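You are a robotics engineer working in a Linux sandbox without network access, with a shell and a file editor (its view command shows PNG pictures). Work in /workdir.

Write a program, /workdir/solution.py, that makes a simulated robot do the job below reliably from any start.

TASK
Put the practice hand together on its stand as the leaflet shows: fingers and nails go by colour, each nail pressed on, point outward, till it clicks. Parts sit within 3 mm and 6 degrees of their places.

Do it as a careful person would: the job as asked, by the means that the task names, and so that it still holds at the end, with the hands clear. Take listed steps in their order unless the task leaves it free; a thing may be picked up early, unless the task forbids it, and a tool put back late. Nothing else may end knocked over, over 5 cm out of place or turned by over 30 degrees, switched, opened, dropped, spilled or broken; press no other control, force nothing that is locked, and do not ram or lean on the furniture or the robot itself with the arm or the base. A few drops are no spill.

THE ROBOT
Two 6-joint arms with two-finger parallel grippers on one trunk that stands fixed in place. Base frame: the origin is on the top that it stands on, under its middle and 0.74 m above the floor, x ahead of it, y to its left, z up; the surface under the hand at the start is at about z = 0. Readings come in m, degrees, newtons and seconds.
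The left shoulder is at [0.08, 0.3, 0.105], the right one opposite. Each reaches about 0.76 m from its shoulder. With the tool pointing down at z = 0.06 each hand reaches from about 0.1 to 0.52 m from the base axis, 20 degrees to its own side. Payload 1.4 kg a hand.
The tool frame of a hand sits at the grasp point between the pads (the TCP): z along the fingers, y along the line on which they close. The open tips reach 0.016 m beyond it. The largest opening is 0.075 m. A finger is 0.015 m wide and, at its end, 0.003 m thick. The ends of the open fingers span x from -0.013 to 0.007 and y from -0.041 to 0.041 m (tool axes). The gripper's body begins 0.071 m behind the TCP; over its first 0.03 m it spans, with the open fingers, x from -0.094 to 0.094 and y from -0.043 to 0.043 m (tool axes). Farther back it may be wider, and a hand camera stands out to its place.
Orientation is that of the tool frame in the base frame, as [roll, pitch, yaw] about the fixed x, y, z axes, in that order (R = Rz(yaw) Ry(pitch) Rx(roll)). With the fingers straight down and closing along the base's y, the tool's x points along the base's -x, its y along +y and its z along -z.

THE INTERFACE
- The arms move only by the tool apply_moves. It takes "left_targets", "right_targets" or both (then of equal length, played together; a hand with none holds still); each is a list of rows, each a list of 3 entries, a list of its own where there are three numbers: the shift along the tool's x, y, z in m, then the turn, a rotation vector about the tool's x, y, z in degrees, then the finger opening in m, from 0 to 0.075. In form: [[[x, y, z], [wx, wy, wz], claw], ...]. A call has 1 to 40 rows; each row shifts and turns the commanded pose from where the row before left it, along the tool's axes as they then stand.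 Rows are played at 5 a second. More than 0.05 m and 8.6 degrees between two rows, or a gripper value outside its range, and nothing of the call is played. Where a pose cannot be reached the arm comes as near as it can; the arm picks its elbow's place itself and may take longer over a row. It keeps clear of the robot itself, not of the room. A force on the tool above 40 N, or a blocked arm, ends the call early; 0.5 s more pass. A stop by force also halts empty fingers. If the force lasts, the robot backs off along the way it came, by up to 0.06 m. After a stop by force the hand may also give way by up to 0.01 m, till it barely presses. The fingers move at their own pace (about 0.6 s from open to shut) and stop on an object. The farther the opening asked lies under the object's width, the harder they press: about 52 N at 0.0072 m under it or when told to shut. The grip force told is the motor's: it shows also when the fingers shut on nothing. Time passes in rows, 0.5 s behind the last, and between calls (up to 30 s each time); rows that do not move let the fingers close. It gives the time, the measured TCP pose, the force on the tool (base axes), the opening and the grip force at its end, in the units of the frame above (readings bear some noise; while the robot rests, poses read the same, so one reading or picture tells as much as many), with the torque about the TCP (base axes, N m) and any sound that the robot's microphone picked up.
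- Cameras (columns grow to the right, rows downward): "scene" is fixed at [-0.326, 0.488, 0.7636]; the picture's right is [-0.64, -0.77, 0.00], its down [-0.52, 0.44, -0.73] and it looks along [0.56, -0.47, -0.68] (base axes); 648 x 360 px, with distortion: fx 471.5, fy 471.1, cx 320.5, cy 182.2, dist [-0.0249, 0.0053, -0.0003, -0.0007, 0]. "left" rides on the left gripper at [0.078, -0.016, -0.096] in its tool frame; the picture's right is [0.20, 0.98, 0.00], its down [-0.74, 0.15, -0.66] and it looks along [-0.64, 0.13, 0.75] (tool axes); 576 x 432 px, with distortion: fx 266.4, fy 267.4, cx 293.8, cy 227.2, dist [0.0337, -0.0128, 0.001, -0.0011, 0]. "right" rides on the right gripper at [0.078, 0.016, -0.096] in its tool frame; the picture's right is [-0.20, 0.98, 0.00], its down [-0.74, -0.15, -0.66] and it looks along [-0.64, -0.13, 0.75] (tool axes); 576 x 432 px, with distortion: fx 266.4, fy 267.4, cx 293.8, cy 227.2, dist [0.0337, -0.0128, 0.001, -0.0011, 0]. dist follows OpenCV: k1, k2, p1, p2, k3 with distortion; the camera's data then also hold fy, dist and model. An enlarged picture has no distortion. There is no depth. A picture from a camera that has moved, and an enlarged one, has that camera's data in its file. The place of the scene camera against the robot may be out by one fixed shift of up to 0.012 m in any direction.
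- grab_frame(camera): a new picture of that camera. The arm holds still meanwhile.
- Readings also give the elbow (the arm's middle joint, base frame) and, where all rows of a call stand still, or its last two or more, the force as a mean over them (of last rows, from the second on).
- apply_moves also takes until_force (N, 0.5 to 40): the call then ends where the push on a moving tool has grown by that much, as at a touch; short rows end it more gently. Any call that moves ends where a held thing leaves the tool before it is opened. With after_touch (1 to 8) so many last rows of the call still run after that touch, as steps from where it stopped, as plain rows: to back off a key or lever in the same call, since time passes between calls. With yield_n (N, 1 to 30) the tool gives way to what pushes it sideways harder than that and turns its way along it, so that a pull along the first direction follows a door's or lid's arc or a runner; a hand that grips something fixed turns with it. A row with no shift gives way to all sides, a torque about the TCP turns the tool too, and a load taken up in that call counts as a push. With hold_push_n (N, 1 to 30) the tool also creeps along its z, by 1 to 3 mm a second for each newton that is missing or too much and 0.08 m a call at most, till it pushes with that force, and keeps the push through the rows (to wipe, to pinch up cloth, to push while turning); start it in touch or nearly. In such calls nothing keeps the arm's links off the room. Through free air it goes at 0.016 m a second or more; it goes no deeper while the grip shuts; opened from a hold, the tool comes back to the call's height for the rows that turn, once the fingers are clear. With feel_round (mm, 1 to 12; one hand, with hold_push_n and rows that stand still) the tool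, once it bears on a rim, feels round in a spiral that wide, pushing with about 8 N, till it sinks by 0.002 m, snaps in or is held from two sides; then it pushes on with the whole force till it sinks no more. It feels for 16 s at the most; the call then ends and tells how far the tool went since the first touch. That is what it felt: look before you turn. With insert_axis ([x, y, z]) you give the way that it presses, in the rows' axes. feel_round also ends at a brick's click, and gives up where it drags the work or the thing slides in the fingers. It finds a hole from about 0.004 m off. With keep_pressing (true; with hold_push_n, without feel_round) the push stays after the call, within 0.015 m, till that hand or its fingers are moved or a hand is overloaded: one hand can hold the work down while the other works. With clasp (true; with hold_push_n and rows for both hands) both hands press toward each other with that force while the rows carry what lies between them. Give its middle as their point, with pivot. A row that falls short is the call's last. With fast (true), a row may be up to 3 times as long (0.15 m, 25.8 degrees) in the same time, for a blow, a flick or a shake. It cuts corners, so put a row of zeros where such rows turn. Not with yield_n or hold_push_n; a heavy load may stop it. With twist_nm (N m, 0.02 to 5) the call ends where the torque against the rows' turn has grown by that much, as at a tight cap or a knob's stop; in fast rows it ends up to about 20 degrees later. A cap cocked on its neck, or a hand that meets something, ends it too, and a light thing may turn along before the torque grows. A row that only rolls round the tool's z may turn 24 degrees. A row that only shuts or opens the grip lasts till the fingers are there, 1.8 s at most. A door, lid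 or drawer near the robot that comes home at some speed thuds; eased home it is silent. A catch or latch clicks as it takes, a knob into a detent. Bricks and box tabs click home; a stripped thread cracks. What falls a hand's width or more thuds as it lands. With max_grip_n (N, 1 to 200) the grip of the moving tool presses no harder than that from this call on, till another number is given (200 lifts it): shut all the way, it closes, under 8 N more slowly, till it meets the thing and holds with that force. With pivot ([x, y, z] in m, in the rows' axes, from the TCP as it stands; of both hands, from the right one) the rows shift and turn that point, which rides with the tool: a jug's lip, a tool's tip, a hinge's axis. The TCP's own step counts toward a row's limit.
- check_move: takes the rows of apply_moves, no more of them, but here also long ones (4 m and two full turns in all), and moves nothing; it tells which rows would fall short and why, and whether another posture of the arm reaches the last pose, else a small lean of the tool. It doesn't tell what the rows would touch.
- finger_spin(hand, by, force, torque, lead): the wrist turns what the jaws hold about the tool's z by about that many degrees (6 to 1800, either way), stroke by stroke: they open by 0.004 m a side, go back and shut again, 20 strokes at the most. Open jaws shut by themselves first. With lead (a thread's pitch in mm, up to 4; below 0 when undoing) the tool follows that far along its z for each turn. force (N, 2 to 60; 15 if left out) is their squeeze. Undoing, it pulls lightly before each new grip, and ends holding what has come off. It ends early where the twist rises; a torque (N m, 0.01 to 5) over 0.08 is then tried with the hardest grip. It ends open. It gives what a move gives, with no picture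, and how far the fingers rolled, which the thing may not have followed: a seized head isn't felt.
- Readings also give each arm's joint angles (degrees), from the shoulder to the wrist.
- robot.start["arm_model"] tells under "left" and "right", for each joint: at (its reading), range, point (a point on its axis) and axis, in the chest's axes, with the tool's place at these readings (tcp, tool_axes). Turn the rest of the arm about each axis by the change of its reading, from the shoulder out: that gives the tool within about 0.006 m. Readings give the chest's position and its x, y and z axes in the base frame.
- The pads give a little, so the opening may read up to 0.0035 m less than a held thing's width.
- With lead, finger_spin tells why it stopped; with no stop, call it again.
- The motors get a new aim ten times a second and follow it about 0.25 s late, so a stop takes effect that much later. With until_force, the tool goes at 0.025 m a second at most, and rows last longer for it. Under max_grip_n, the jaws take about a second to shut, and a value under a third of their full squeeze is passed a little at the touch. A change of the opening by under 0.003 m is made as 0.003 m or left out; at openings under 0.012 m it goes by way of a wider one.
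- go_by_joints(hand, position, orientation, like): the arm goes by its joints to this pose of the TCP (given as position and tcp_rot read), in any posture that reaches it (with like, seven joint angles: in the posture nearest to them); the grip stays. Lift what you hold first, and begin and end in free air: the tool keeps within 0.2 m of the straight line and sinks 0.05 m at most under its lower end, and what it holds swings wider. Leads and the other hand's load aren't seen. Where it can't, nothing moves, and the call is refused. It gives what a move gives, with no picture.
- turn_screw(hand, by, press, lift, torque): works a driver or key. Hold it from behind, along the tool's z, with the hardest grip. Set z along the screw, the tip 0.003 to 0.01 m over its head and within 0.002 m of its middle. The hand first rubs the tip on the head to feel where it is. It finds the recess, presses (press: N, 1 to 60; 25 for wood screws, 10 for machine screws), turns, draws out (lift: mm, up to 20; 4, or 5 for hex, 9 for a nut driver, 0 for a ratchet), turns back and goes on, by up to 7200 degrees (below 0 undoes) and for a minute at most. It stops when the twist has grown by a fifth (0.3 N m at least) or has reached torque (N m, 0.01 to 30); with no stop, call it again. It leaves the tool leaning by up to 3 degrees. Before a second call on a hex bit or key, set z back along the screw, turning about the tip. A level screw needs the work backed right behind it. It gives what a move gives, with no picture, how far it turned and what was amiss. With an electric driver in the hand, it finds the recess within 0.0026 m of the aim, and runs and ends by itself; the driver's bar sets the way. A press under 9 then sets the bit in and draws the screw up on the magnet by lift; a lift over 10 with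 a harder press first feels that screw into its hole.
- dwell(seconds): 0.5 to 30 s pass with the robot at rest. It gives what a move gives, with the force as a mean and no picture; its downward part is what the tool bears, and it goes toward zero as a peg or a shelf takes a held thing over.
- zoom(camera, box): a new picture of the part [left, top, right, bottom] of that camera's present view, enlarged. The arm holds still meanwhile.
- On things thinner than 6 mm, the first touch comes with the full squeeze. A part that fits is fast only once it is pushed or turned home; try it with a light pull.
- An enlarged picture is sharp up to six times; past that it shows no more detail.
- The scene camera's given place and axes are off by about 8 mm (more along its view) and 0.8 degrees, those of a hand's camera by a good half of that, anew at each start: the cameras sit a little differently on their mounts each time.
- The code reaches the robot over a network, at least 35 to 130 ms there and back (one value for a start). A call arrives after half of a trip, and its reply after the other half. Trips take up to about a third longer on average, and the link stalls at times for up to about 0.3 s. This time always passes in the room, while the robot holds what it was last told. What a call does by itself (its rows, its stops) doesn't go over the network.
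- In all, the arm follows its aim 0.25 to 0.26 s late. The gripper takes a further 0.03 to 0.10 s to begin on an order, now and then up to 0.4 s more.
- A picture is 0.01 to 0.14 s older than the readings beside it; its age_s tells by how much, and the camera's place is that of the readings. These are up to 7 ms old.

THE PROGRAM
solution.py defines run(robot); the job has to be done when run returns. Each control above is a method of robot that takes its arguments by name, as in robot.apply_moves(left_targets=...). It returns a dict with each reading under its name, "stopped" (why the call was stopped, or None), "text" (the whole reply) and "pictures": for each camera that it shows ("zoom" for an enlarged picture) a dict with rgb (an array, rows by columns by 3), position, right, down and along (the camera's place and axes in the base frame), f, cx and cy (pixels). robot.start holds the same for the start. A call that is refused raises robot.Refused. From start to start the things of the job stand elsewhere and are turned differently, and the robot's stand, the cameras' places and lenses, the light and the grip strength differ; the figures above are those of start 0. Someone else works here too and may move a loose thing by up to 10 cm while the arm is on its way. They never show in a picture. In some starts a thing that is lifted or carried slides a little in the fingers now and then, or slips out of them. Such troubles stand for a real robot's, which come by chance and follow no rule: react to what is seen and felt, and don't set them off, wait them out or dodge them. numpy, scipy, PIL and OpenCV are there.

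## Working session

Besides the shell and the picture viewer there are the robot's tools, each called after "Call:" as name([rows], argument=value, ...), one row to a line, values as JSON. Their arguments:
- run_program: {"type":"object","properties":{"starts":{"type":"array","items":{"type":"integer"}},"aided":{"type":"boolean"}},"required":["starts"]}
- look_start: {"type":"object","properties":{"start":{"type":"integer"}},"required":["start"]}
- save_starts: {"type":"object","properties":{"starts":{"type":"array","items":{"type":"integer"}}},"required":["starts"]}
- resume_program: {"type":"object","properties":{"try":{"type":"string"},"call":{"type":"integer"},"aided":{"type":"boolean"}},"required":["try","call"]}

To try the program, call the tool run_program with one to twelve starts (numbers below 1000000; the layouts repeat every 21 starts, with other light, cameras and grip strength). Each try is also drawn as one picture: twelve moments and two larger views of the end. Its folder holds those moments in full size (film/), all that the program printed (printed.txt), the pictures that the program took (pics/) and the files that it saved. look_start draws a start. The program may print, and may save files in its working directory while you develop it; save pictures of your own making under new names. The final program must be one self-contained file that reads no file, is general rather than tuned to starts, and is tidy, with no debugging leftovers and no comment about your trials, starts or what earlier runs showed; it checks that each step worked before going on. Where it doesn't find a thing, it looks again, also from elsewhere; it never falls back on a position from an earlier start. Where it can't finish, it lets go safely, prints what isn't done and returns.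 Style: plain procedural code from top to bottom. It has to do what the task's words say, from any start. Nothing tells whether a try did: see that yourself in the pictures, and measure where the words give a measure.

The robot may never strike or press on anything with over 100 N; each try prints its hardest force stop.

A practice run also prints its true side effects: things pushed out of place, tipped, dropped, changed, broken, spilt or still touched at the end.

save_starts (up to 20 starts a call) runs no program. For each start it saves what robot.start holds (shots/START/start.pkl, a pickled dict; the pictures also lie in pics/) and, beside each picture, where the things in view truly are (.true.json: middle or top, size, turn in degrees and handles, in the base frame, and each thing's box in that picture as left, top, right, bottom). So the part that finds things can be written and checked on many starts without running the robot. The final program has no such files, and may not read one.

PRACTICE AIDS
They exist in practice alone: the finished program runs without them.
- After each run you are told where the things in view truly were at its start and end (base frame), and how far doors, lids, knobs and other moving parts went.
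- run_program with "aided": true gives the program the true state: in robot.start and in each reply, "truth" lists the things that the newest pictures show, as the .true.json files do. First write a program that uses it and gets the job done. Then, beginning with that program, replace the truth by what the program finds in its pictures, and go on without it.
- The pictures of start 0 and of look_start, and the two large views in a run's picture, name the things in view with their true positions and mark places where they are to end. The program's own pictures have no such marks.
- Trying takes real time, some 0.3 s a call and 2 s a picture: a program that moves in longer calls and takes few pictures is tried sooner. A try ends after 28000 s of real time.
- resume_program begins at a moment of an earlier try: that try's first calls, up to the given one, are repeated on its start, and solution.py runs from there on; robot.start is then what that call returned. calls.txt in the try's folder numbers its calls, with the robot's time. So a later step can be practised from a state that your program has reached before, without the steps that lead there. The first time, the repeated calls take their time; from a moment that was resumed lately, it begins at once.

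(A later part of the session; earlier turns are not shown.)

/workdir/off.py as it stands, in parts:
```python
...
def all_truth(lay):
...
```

```bash
cd /workdir && cat mock.py off.py sv1.py
```

```text
"a kinematic stand-in for the robot, with perfect sight: smoke tests only"
from hx import *
import hx,off
_press=press
class Mock:
    class Refused(Exception):pass
    def __init__(s,n):
        s.w=off.offline(n,False);s.start=dict(s.w.robot.start);s.start['truth']=list(H.truth.values());s.t=0
        s.T={a.side:read_pose(s.start,a.side) for a in s.w.arms};s.open={'left':.075,'right':.075};s.held={};s.heard=''
        s.by={b.name:b for b in s.w.bodies}
        for b in s.w.parts:
            if b.kind=='nail' and 100>H.truth[tname(b)]['tilt']>35:b.pose=shift(*b.pose[:2,3])@spin(Z,heading(b.pose))@NAIL_AT_REST
        hx._fit=s.fit;H.save=False;hx.STIFFNESS=np.full(6,1e9);hx.press=lambda job,arm,spot,forces:(_press(job,arm,spot,forces)[0] or max(forces)>10,0)
    def arm(s,side):return s.w.arms[side=='right']
    def reply(s):
        r=dict(stopped=None,text='',t=s.t,heard=s.heard);s.heard=''
        for k,T in s.T.items():
            r[k+'_position']=T[:3,3];r[k+'_tcp_rot']=Rotation.from_matrix(T[:3,:3]).as_euler('xyz',degrees=True);r[k+'_opening']=s.open[k]
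        for b in s.w.parts:
            o=H.truth[tname(b)];c=b.pose
            if b.kind!='nail':c=c@inverse(inverse(shift(*o['centre'])@spin(Z,o['yaw']*DEG))@tpose(b))
            o['centre']=list(c[:3,3]);o['yaw']=heading(c)/DEG
        return r
    def apply_moves(s,**kw):
        for side in s.T:
            rows=kw.get(side+'_targets',[]);assert len(rows)<=40,len(rows);a=s.arm(side)
            for d,w,g in rows:
                assert length(np.array(d))<=.05 and length(np.array(w))<=8.6 and 0<=g<=.075
                old=tool_pose(a);s.T[side]=s.T[side]@nudged(np.eye(4),np.r_[d,np.array(w)*DEG]);a.q=joints_for(a.base,s.T[side]);s.t+=.2
                assert np.isfinite(a.q).all();T=tool_pose(a)
                if side in s.held:
                    b,rel=s.held[side];b.pose=T@rel
                    if g>s.open[side]:
                        del s.held[side]
                        if s.held:s.open[side]=g;continue
                        e=step_between(b.parent.pose@b.seat,b.pose)
                        if length(e[:2])<.004:b.pose=b.parent.pose@b.seat;s.heard='snap'*(b.kind=='nail')
                        else:b.pose=shift(*b.pose[:2,3])@spin(Z,heading(b.pose))@rests_of(b)[0]
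                    else:continue
                p=carry(T,[PAD])
                if g<.002 and s.open[side]>.009 and s.open[side]<.07:
                    b=min(s.w.parts,key=lambda b:gap_to_shape(b,carry(inverse(b.pose),p))[0])
                    if gap_to_shape(b,carry(inverse(b.pose),p))[0]<.005:
                        s.held[side]=(b,inverse(T)@b.pose);s.open[side]=.002 if b.kind=='nail' and s.held[side][1][2,2]>0 else HANDLING[b.kind].width;continue
                if g<.002:
                    for b in s.w.parts:
                        if gap_to_shape(b,carry(inverse(b.pose)@old,[TIP]))[0]<.005:b.pose=shift(*(carry(T,[TIP])-carry(old,[TIP]))[0,:2])@b.pose
                s.open[side]=g
        return s.reply()
    def zoom(s,camera,box):
        c=s.by[camera];P=c.nominal if camera=='scene' else s.T[camera]@c.nominal;k=c.size[0]/(box[2]-box[0]);r=s.reply()
        r['pictures']={'zoom':dict(rgb=np.zeros((int(c.size[1]),int(c.size[0]),3),np.uint8),position=P[:3,3],right=P[:3,0],down=P[:3,1],along=P[:3,2],f=c.focal*k,cx=(c.centre[0]-box[0])*k,cy=(c.centre[1]-box[1])*k)}
        return r
    def fit(s,job,view,body,expected,prior,start=None):
        pose=inverse(place_of(s.by[view.camera.name]))@place_of(s.by[body.name]);n=len(outline(job,view,body,pose).points)
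        if n<12:return None
        e=step_between(expected,pose)
        return Record(pose=pose,seen=pose,information=np.diag(1/spread(.2,.2,.5,.5,.5,.5)**2),surprise=min(np.sqrt(e@np.linalg.solve(prior,e)),3),match=1,count=n,quality=1-length(e[3:]))
if __name__=='__main__':
    import runpy;os.makedirs('/workdir/v/mock',exist_ok=True);os.chdir('/workdir/v/mock')
    for n in sys.argv[1:]:
        H.log=open('log%s.txt'%n,'w');H.calls=0;t=time.time();m=Mock(int(n));runpy.run_path('/workdir/solution.py')['run'](m)
        print(n,'calls',H.calls,'robot s %d'%m.t,'cpu %d'%(time.time()-t),''.join('+' if length(step_between(b.parent.pose@b.seat,b.pose))<1e-6 else '-' for b in m.w.parts),flush=True)
"offline jobs built from the saved starts and their truth"
from hx import *
import json,hx
def all_truth(lay):
    T={}
    for f in sorted(glob.glob('/workdir/shots/*/pics/000_*.true.json')):
        if int(f.split('/')[3])%21==lay:
            for o in json.load(open(f))['things']:T[o['name']]=o
    extra='/workdir/v/truth%d.json'%lay
    if os.path.exists(extra):
        for o in json.load(open(extra)):T.setdefault(o['name'],o)
    return T
def offline(s,parked=True):
    job=new_job(Record(start=pickle.load(open(f'/workdir/shots/{s}/start.pkl','rb'))));H.truth=all_truth(s%21)
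    for b in job.bodies:
        if b.shape is not None and b.kind!='trunk':
            if tname(b) in H.truth:assume(job,b,tpose(b),spread(1,1,1,1,1,1))
            else:print(s,'missing',b.name)
    if parked:
        for a in job.arms:a.q=a.aim=PERCH+(np.sign(a.foot[Y])*25*DEG,0,0,0,0,0)
    return job
from core import *
from mont import mont
HUE={'red':358,'yellow':46,'green':143,'blue':219,'purple':277}
def table_gain(imgs):
    px=np.concatenate([i[::3,::3].reshape(-1,3) for i in imgs]);px=px[(px.max(1)<.93)&(px[:,1]>.25)]
    c=np.log(px[:,[0,2]]/px[:,1:2]+1e-3);c=c[(c.sum(1)<-.17)&(c[:,0]<.03)&(c>-.5).all(1)]
    m=np.median(c,0)
    return np.exp(np.array([-.14-m[0],0,-.16-m[1]])).astype(np.float32),m
def classify(img):
    H,S,V=cv2.split(cv2.cvtColor(img,cv2.COLOR_RGB2HSV));out={}
    for c,h in HUE.items():
        dh=np.abs((H-h+180)%360-180)
        w,s={'red':(13,.5),'yellow':(11,.48),'green':(25,.38),'blue':(18,.45),'purple':(22,.35)}[c]
        out[c]=(dh<w)&(S>s)&(V>.14)
    out['skin']=(np.abs(H-21)<11)&(S>.22)&(S<.68)&(V>.2)&~out['red']&~out['yellow']
    out['table']=(np.abs(H-112)<50)&(S>.06)&(S<.33)&(V>.15)
    return out
if __name__=='__main__':
    ims=[]
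    for run in sorted(glob.glob('runs/011_start*')):
        V=views(run[5:],'survey,tile,scene0')
        for cam in ('scene','left','right'):
            g=[v for v in V if v.cam==cam];gain,m=table_gain([v.img for v in g]);print(run,cam,m)
            if cam=='scene':v=g[5]
            else:v=g[len(g)//2]
            if cam==('left' if '13' not in run else 'right'):continue
            M=classify(v.img*gain);o=(v.img*gain*120).astype(np.uint8)
            for c,col in dict(red=(255,0,0),yellow=(255,255,0),green=(0,255,0),blue=(0,80,255),purple=(255,0,255),skin=(255,190,160),table=(40,90,90)).items():o[M[c]]=col
            ims.append(o[:,:,::-1])
    mont(ims,'v/a.png',4,400)
```

```bash
cd /workdir && cat ba2.py | head -70; echo ------; cat ba6.py; echo -----; cat r2.py
```

```text
from hx import *
from scipy.optimize import least_squares
BASE={'left':np.array([.06,.3,.105]),'right':np.array([.06,-.3,.105])}
def torq(base,q):
    import hx
    g=hx.GIVE;hx.GIVE=np.ones(6);l=hx.LOADED_PLAY;hx.LOADED_PLAY=0*l;t=droop(shift(*base),q);hx.GIVE=g;hx.LOADED_PLAY=l;return t
def fk(base,q,geo):
    q=q.T;g=lambda k:nudged(np.eye(4),geo[k])
    s=shift(*base)@g(0)@spin(Z,q[0])@shift(SHOULDER_OUT)@g(1)@spin(Y,q[1])
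    e=s@shift(z=UPPER_ARM)@g(2)@spin(Y,q[2]-np.pi/2)
    w=e@shift(FOREARM[0],0,FOREARM[1])@g(3)@spin(Y,q[3])
    n=w@shift(WRIST)@g(4)@spin(Z,-q[4])
    return n@g(5)@spin(X,q[5])@FLANGE
def load(run):
    O=[o for o in pickle.load(open('runs/%s/obs.pkl'%run,'rb')) if o['kind'] in('finger','palm','jaws') and not(o['held'] and o['kind']!='jaws')]
    names=sorted({o['name'] for o in O if o['kind']!='jaws'});T={o['name']:o['true'] for o in O}
    D={}
    for side in BASE:
        A=[o for o in O if o['side']==side and o['kind']!='jaws'];J=[o for o in O if o['side']==side and o['kind']=='jaws']
        d=Record(**{k:np.array([o[k] for o in A]) for k in('q','play','ways','seen','info','n','kind')});d.k=np.array([names.index(o['name']) for o in A]);d.J=J;d.nominal=A[0]['nominal'];d.tau=torq(BASE[side],d.q);d.side=side
        D[side]=d
    return names,np.array([T[n] for n in names]),D
def solve(run,terms,floor=spread(.3,.3,.3,.15,.15,.15),verbose=True):
    names,T,D=load(run)
    spec=[('obj',np.tile(spread(.7,.7,.2,.1,.1,.5),(len(names),1)))]
    for s in D:
        spec+=[(s+'mount',spread(5,5,5,.4,.4,.4)),(s+'bias',np.full(6,2*DEG))]+[(s+k,v) for k,v in terms.items()]
    def unpack(x):
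        P={};i=0
        for k,v in spec:P[k]=x[i:i+v.size].reshape(v.shape)*v;i+=v.size
        return P
    def errs(P,s):
        d=D[s];g=lambda k,sh=6:P.get(s+k,np.zeros(sh))
        e=g('bias')+d.tau*(GIVE+g('give'))+g('gear')*(d.q-d.q.mean(0))+g('way')*d.ways+g('sign')*np.tanh(d.tau/.05)+g('sin')*np.sin(d.q)+g('cos')*np.cos(d.q)+g('sin2')*np.sin(2*d.q)+g('cos2')*np.cos(2*d.q)
        e[:,0]+=(BASE_PLAY+g('play',1)[0])*d.play
        cam=fk(BASE[s],d.q+e,g('geo',(6,6)))@nudged(d.nominal,P[s+'mount'])
        E=inverse(cam)@nudged(T,P['obj'])[d.k]
        r=step_between(E,d.seen);r[:,:3]+=g('scale',2)[(d.kind=='palm')*1][:,None]*E[:,:3,3]
        return r
    for d in D.values():
        d.W=np.array([np.linalg.cholesky(np.linalg.inv(np.linalg.inv(I)+np.diag(floor**2))).T for I in d.info])
    def res(x):
        P=unpack(x);R=[x]
        for s,d in D.items():
            r=(d.W@errs(P,s)[...,None])[...,0];R.append((r/(1+(r**2).sum(1,keepdims=True)/60)**.25).ravel())
            for j in d.J:R.append(np.linalg.cholesky(j['info']).T@step_between(inverse(nudged(d.nominal,P[s+'mount'])),j['seen']))
        return np.concatenate(R)
    sol=least_squares(res,np.zeros(sum(v.size for _,v in spec)),max_nfev=15);P=unpack(sol.x)
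    print(run,list(terms),'cost %.0f'%sol.cost,'n',sum(len(d.q) for d in D.values()))
    for s,d in D.items():
        d.r=errs(P,s)
        if verbose:
            print('  ',s,'mad',mmdeg(1.48*np.median(np.abs(d.r),0)).round(2).tolist(),'bias',(P[s+'bias']/DEG).round(1).tolist())
            for k in terms:
                if k!='geo':print('      ',k,(P[s+k]/(DEG if k not in('gear','scale') else .01)).round(2).tolist())
                elif verbose>1:print(np.array([mmdeg(g) for g in P[s+k]]).round(2))
    return P,D
TERMS=dict(give=np.array([0,.1,.1,.5,.5,0])*DEG+1e-9,gear=np.full(6,.01),way=np.full(6,.3*DEG),sign=np.full(6,.3*DEG),geo=np.tile(spread(2,2,2,.5,.5,.5),(6,1)),scale=np.full(2,.02),play=np.full(1,.1*DEG),
  sin=np.full(6,DEG),cos=np.full(6,DEG),sin2=np.full(6,DEG),cos2=np.full(6,DEG))
if __name__=='__main__':
    for run in sys.argv[1:]:
        solve(run,{})
        for k in ('give','gear','way','sign','geo','scale'):solve(run,{k:TERMS[k]},verbose=0)
        solve(run,{k:TERMS[k] for k in('give','gear','way','sign','geo','scale')},verbose=2)
------
from ba4 import *
import json
G=np.full((6,6),1e-9);G[0]=spread(1e-6,1e-6,3,1e-6,1,1e-6)
S2=dict(S,geo=G,give=Z6(0,.3,.3,1,1,0)*DEG,sign=Z6(0,0,0,.2,.2,.2)*DEG,shape=np.tile(spread(1e-6,1e-6,1,1e-6,1e-6,1e-6),(2,1)))
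arms=joint(S2,dict(base=spread(15,3,3,.5,.5,1e-6),sin2=np.full(6,.15*DEG),cos2=np.full(6,.15*DEG)),0);V=[]
for key,i,s,d in arms:
    J=[(f,json.load(open(f))) for f in glob.glob('runs/%s/pics/*zoom.json'%sys.argv[1+i])];pos=np.array([j['position'] for f,j in J])
    for k in range(len(d.q)):
        if (d.w[k]**2).sum()>25:continue
        p=(links(shift(*BASE[s]),d.q[k])[-1]@d.nominal)[:3,3];m=length(pos-p).argmin();f,j=J[m];assert length(pos[m]-p)<.0005
        V.append(dict(file=f[:-4]+'png',focal=j['f'],centre=np.array([j['cx'],j['cy']]),size=np.array([576,432]),pose=d.cam[k],name=RUNS[i][0][d.k[k]],rel=inverse(d.cam[k])@d.obj[k]))
pickle.dump(V,open('v/views31.pkl','wb'));print(len(V))
-----
from refine import *
def views(kind,step=1):
    V=[Record(**d) for d in pickle.load(open('v/views31.pkl','rb')) if kind in d['name']][::step]
    for v in V:v.image=cv2.GaussianBlur(cv2.imread(v.file)[:,:,::-1].astype(np.float32)/255,(0,0),.7);v.rel0=v.rel.copy()
    return V
def report(V):d=np.array([step_between(v.rel0,v.rel) for v in V]);print('moved',mmdeg(d.mean(0)).round(2).tolist(),mmdeg(d.std(0)).round(2).tolist())
np.set_printoptions(precision=2)
SD=spread(.5,.5,.5,.2,.2,.2)
if sys.argv[1]=='palm':
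    V=views('palm');print(len(V))
    def make(x,name,fast=False):
        M=[mark(ring(*x[3*i:3*i+3],x[15]),c,16) for i,c in enumerate(COLOURS)]+[mark(ring(0,s*x[16],x[17+(s>0)],x[19]),'dark',16,.2) for s in(-1,1)]
        return Record(marks=M,solids=palm_shape().solids if not fast else None)
    x0=np.r_[np.ravel([DOTS[c] for c in COLOURS]),4.06,19.05,20.8,20.8,4.68]
    x,shp=refine(V,make,x0,np.full(len(x0),1.5),posesd=SD,reaches=(1.5,1,.6,.5));print(x[:15].reshape(5,3),x[15:],(x-x0)[:15].reshape(5,3));report(V)
else:
    V=views('finger',2);print(len(V))
    ZS=np.array([0,.08,.25,.5,.7,.85,.95,1]);ZB=np.array([0,2,5,8,10,11.9,13.9,15.2,15.9])
    def make(x,name,fast=False):
        i=COLOURS.index(name.split()[0]);slot=x[i];wb=x[5+i];ws,top,bed,sw,sl,wt,tipl=x[10:17];ins=x[17:25];tin=x[25:33];rad=x[33:42];nose=x[42:46]
        sec=lambda y,w,t,I:[(s*(w/2-d),y,t*z) for z,d in zip(ZS,I) for s in(-1,1)]
        ball=np.vstack([ring(0,0,z*x[46]/15.9,r,24) for z,r in zip(ZB,rad)])
        body=sec(16,wb,top,ins)+sec(slot-10.5,ws,top,ins)
        tip=[c for y,w in ((slot-10.5,wt),(slot+3,nose[0]),(slot+7,nose[1]),(slot+9.5,nose[2]),(slot+tipl,nose[3])) for c in sec(y,w,bed,tin)]
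        M=[mark(ball,name.split()[0],32,.15,lambda at:at[:,Y]<3.5*MM),mark(box((-sw,sw),(slot-sl,slot+sl),(x[47],)),'dark',28),
           mark(body,'skin',40,.25,lambda at:np.abs(at[:,Y]/MM-(slot+5.5)/2)<(slot-30)/2),mark(tip,'skin',40,.25,lambda at:at[:,Y]>(slot-9)*MM)]
        return Record(marks=M) if fast else shape([ball,box((-4.1,4.1),(4,14),(0,12)),body,tip],M)
    x0=np.r_[45.6,65.5,74.9,67.9,51.5,17.6,17.1,17.2,17.1,16,16.7,16.3,9,2,4.72,16,11.3,[2.5,1,.2,0,.45,1.8,3.3,4.5],[2.2,1.4,.55,0,0,0,0,1.9],[3.5,5.5,6,6.25,6.35,6.15,5.3,3.2,.5],16.2,14.9,12.3,4.8,15.9,9]
    sd=np.r_[[1]*17,[.7]*16,[.5]*9,[1]*4,1,1]
    x,shp=refine(V,make,x0,sd,lambda x:[x[20]*20,x[28]*20],posesd=SD,reaches=(1.2,.8,.5))
    print(x[:5],x[5:10],x[10:17],x[17:25],x[25:33],x[33:42],x[42:],sep='\n');report(V)
```

View /workdir/start0/pics/000_scene.png

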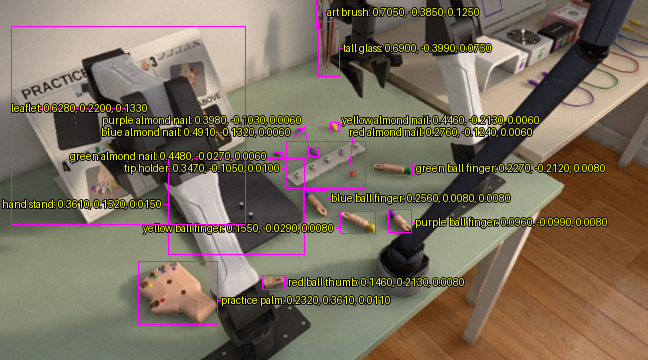

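```bash
cd /workdir && sed -i 's/^from scipy.optimize import least_squares$/from scipy.optimize import least_squares\nBASE_PLAY=0.14*DEG/' ba2.py && (time timeout 500 python3 ba6.py 031_start19 031_start1 031_start20) 2>&1 | tail -20
```

```text
shared ['give', 'sign', 'way', 'scale', 'shape', 'geo'] per ['base', 'sin2', 'cos2'] cost 2087 logdet 711 total 2799
463

real	0m4.774s
user	0m8.465s
sys	0m0.070s
```

```bash
cd /workdir && (time timeout 280 python3 r2.py palm > v/r2p.txt 2>&1 &  time timeout 500 python3 r2.py finger > v/r2f.txt 2>&1; wait); tail -25 v/r2p.txt; tail -20 v/r2f.txt
```

```text
102
1.5 median mm 0.2045597059155093
1 median mm 0.1813006762152915
0.6 median mm 0.17045268536906047
0.5 median mm 0.1639131815515609
[[-33.14  -1.46  20.35]
 [-26.42  42.51  20.09]
 [ -8.06  47.89  21.89]
 [ 10.03  45.22  21.92]
 [ 26.14  35.76  20.64]] [ 4.07 19.13 20.86 21.4   4.49] [[-0.07 -0.04  0.35]
 [-0.01  0.08  0.34]
 [-0.01  0.06  0.39]
 [ 0.06  0.11  0.37]
 [ 0.04  0.05  0.49]]
moved [-0.03, 0.0, -0.01, -0.04, -0.02, -0.02] [0.28, 0.29, 0.27, 0.08, 0.06, 0.07]
181
1.2 median mm 0.11072614652877083
0.8 median mm 0.08898546564220089
0.5 median mm 0.08579604026185436
[46.01 66.12 75.26 68.25 52.03]
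[17.82 17.33 17.28 17.15 16.37]
[16.92 15.34  9.15  1.95  4.75 16.06 11.11]
[2.21 1.   0.21 0.02 0.33 1.29 2.95 4.86]
[ 1.78  1.13  0.38 -0.05  0.   -0.14  0.13  2.06]
[5.24 5.75 6.11 6.24 6.36 6.2  5.42 3.59 0.5 ]
[16.08 15.07 12.51  5.66 16.02  8.85]
moved [0.01, -0.05, -0.03, 0.0, 0.0, -0.03] [0.33, 0.3, 0.28, 0.06, 0.08, 0.1]
real	0m6.287s
user	0m5.880s
sys	0m0.299s

real	0m11.827s
user	0m16.879s
sys	0m0.930s
```

```bash
cd /workdir && python3 -c "
import off
for l in (0,1,5):
    T=off.all_truth(l)
    print({k:v['size'] for k,v in T.items()})
" | cut -c1-900
```

```text
{'hand stand': [0.215, 0.253, 0.029], 'practice palm': [0.103, 0.151, 0.021], 'red ball thumb': [0.019, 0.063, 0.016], 'yellow ball finger': [0.017, 0.083, 0.016], 'green ball finger': [0.018, 0.092, 0.016], 'blue ball finger': [0.017, 0.085, 0.016], 'purple ball finger': [0.016, 0.069, 0.016], 'red almond nail': [0.016, 0.028, 0.012], 'yellow almond nail': [0.016, 0.028, 0.012], 'green almond nail': [0.016, 0.028, 0.012], 'blue almond nail': [0.016, 0.028, 0.012], 'purple almond nail': [0.016, 0.028, 0.012], 'tip holder': [0.22, 0.044, 0.02], 'leaflet': [0.42, 0.193, 0.265], 'tall glass': [0.064, 0.062, 0.15], 'art brush': [0.225, 0.009, 0.01]}
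{'hand stand': [0.215, 0.253, 0.029], 'practice palm': [0.103, 0.151, 0.021], 'red ball thumb': [0.019, 0.063, 0.016], 'yellow ball finger': [0.017, 0.083, 0.016], 'green ball finger': [0.018, 0.092, 0.016], 'blue ball finger': [0.017, 0.085, 0.016], 'purple ball finger': [0.016, 0.069, 0.016], 'red almond nail': [0.016, 0.028, 0.012], 'yellow almond nail': [0.016, 0.028, 0.012], 'green almond nail': [0.016, 0.028, 0.012], 'blue almond nail': [0.016, 0.028, 0.012], 'purple almond nail': [0.016, 0.028, 0.012], 'leaflet': [0.42, 0.193, 0.265], 'tip holder': [0.22, 0.044, 0.02]}
{'hand stand': [0.215, 0.253, 0.029], 'practice palm': [0.103, 0.151, 0.021], 'red ball thumb': [0.019, 0.063, 0.016], 'yellow ball finger': [0.017, 0.083, 0.016], 'green ball finger': [0.018, 0.092, 0.016], 'blue ball finger': [0.017, 0.085, 0.016], 'purple ball finger': [0.016, 0.069, 0.016], 'red almond nail': [0.016, 0.028, 0.012], 'yellow almond nail': [0.016, 0.028, 0.012], 'green almond nail': [0.016, 0.028, 0.012], 'blue almond nail': [0.016, 0.028, 0.012], 'purple almond nail': [0.016, 0.028, 0.012], 'tip holder': [0.22, 0.044, 0.02], 'leaflet': [0.42, 0.193, 0.265], 'tall glass': [0.064, 0.062, 0.15], 'art brush': [0.225, 0.009, 0.01]}
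```

```bash
cd /workdir && cat runs/03[0-2]_*/log.txt runs/02*/log.txt 2>/dev/null | grep -a "TEXT\|STOPPED" | sed 's/^\[[0-9]*\] //; s/[-0-9.]\+/N/g' | sort | uniq -c | sort -rn | head -30 | cut -c1-260; ls runs | tail -12
```

```text
      4 TEXT right hand out of reach, approached as far as the arm can: row N (row N: the arm would meet the robot's body; short by N m and N degrees)
      3 TEXT right hand out of reach, approached as far as the arm can: row N (row N: the arm would meet the other arm; short by N m and N degrees)
      3 STOPPED stopped in row N (left hand): the held thing left the tool; the commanded pose is now the measured one
      2 TEXT the left forearm leant on something, up to N N
      2 TEXT left hand out of reach, approached as far as the arm can: row N (row N: the arm would meet the robot's body; short by N m and N degrees)
      2 TEXT heard: snap
      1 STOPPED stopped in row N (right hand): the held thing left the tool; the commanded pose is now the measured one
027_start1
027_start19
028_start1
029_start1
029_start19
030_start1
030_start19
030_start20
031_start1
031_start19
031_start20
032_start13
```

```bash
cd /workdir && grep -a -h "DESYNC" runs/03[01]_*/log.txt | head -12 | cut -c1-200; ls runs/011_start*/ | head -40; ls runs/011_start*/pics | head -30; sed -n 1,40p core.py
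```

```text
[167] DESYNC left [ 0.5  2.6 -3.9  2.4 -0.2  0.2] at [-14.9  62.9  29.1  51.5   7.2  31.3]
[172] DESYNC left [ 0.3 -1.8  3.  -1.7 -0.   0.2] at [-15.   65.4  27.2  52.2   8.   31.6]
[528] DESYNC right [ 0.3  2.5 -1.6  1.5 -0.9  0.3] at [  83.9   49.5   39.6   83.1   18.5 -100.1]
[112] DESYNC right [ 3.7  7.6 -1.8 -1.5  3.6  5.8] at [ 69.6   2.6  98.7  70.   22.3 104.5]
[114] DESYNC right [ -93.5  -13.   -48.8    9.5  -22.1 -103.4] at [ 68.2   2.6  96.7  70.6  21.4 103.1]
[129] DESYNC right [ 1.8  2.3 -3.1  1.5  1.7 -0.3] at [-27.2 -12.8  50.9  78.8  -2.4  -0.2]
[381] DESYNC left [-30.4   9.3   0.    1.8 -34.1 -39.8] at [-104.1  -11.9  129.3   70.6  -14.5  -18.7]
[445] DESYNC left [-0.2  1.5 -2.6  1.9 -0.9  1.3] at [-5.8 50.4 39.8 54.1 32.1 93.9]
[450] DESYNC left [-0.5 -0.9  3.9 -1.1 -0.3 -0.2] at [-16.8  60.   35.1  38.3 -20.  -19.3]
[464] DESYNC left [-3.3  3.6 -7.2  4.3 -2.8  0.4] at [ 28.  -14.6  55.4  77.    2.8   0.3]
[604] DESYNC right [-9.5 31.4 30.1  4.9 45.5 -0.6] at [135.6  -0.9  45.8  61.8   4.5  28.6]
[203] DESYNC left [-0.1 -1.2  2.6 -1.4  0.4  0.5] at [-58.3  62.9  24.6  55.9  47.3  72.5]
runs/011_start0/:
calls.txt
film
film.png
pics
printed.txt
rec_001.pkl
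rec_001_scene0.png
rec_002.pkl
rec_002_tile.png
rec_003.pkl
rec_003_tile.png
rec_004.pkl
rec_004_tile.png
rec_005.pkl
rec_005_tile.png
rec_006.pkl
rec_006_tile.png
rec_007.pkl
rec_007_tile.png
rec_008.pkl
rec_008_tile.png
rec_009.pkl
rec_009_tile.png
rec_010.pkl
rec_010_tile.png
rec_011.pkl
rec_011_tips.png
rec_012.pkl
rec_012_tips.png
rec_013.pkl
rec_013_tips.png
rec_014.pkl
rec_014_tips.png
rec_015.pkl
rec_015_survey.png
rec_016.pkl
rec_016_survey.png
rec_017.pkl
rec_017_survey.png
runs/011_start0/pics:
000_left.json
000_left.png
000_right.json
000_right.png
000_scene.json
000_scene.png
001_scene.json
001_scene.png
004_zoom.json
004_zoom.png
005_zoom.json
005_zoom.png
006_zoom.json
006_zoom.png
007_zoom.json
007_zoom.png
008_zoom.json
008_zoom.png
009_zoom.json
009_zoom.png
010_zoom.json
010_zoom.png
011_zoom.json
011_zoom.png
012_zoom.json
012_zoom.png
016_zoom.json
016_zoom.png
018_zoom.json
import numpy as np, cv2, pickle, glob
from types import SimpleNamespace as Record
from scipy.spatial.transform import Rotation
from scipy.optimize import least_squares
np.set_printoptions(precision=4,suppress=True,linewidth=200)
def frame(R=np.eye(3),p=(0,0,0)):
    T=np.eye(4);T[:3,:3]=R;T[:3,3]=p;return T
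def inv(T):return frame(T[:3,:3].T,-T[:3,:3].T@T[:3,3])
def carry(T,P):return np.asarray(P,float)@T[:3,:3].T+T[:3,3]
def turn(w):return cv2.Rodrigues(np.asarray(w,float))[0]
def nudge(T,v):return T@frame(turn(v[3:]),v[:3])
def project(view,P):
    c=carry(inv(view.T),P);return c[...,:2]/c[...,2:]*view.f+view.c
def sample(img,uv):
    s=uv.shape[:-1];m=uv.reshape(-1,2).astype(np.float32);n=len(m);m=np.vstack([m,np.zeros((-n%256,2),np.float32)]).reshape(-1,256,2)
    o=cv2.remap(img,m,None,cv2.INTER_LINEAR,borderMode=cv2.BORDER_REPLICATE)
    return o.reshape((-1,)+img.shape[2:])[:n].reshape(s+img.shape[2:])
def edges(img,uv,n,reach):
    s=np.arange(-reach-1,reach+1.1,.5);t=n[:,::-1]*[1,-1]
    prof=sum(sample(img,uv[:,None]+k*t[:,None]+s[None,:,None]*n[:,None]) for k in (-1.5,0,1.5))/3
    g=prof[:,2:]-prof[:,:-2];s=s[1:-1]
    g=np.linalg.norm(g,axis=2) if g.ndim==3 else np.abs(g)
    i=np.clip(np.argmax(g*np.exp(-.5*(s/reach/.9)**2),1),1,len(s)-2);k=np.arange(len(uv))
    a,b,c=g[k,i-1],g[k,i],g[k,i+1]
    return s[i]+.25*np.clip((a-c)/np.minimum(a-2*b+c,-1e-6),-2,2),b
MOUNT={'left':frame(turn([-.5993,-.4878,1.304]),[.0783,-.0163,-.0958]),'right':frame(turn([-.5993,-.4878,1.304]),[.0783,.0163,-.0958])}
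_m=np.diag([1.,-1,1]);MOUNT['right'][:3,:3]=_m@MOUNT['left'][:3,:3]@np.diag([-1.,1,1])
def load(f):
    r=pickle.load(open(f,'rb'));p=r['pic'];rgb=p['rgb']
    if 'dist' in p:
        K=np.array([[p['f'],0,p['cx']],[0,p['fy'],p['cy']],[0,0,1]]);K2=K.copy();K2[1,1]=p['f'];rgb=cv2.undistort(rgb,K,p['dist'],None,K2)
    u,_,vt=np.linalg.svd(np.array([p['right'],p['down'],p['along']]).T)
    return Record(rgb=rgb,img=cv2.GaussianBlur(rgb.astype(np.float32)/255,(0,0),.7),f=p['f'],c=np.array([p['cx'],p['cy']]),T=frame(u@vt,p['position']),cam=r['cam'],read=r['read'],tag=r['tag'],truth=r['truth'],file=f)
def views(run,tag=None):
    fs=sorted(glob.glob(f'runs/{run}/rec_*.png'))
    return [load(f.rsplit('_',1)[0]+'.pkl') for f in fs if tag is None or f.rsplit('_',1)[1][:-4] in tag.split(',')]
def draw(view,pts,col=(0,255,255),im=None,k=2,gamma=.7):
    if im is None:im=cv2.resize((255*(view.rgb[:,:,::-1]/255.)**gamma).astype(np.uint8),None,fx=k,fy=k,interpolation=cv2.INTER_CUBIC)
    for u in np.reshape(pts,(-1,2)):
        if np.isfinite(u).all() and abs(u).max()<1e4:cv2.circle(im,(int(round((u[0]+.5)*k*8-4)),int(round((u[1]+.5)*k*8-4))),8,col,-1,cv2.LINE_AA,3)
```

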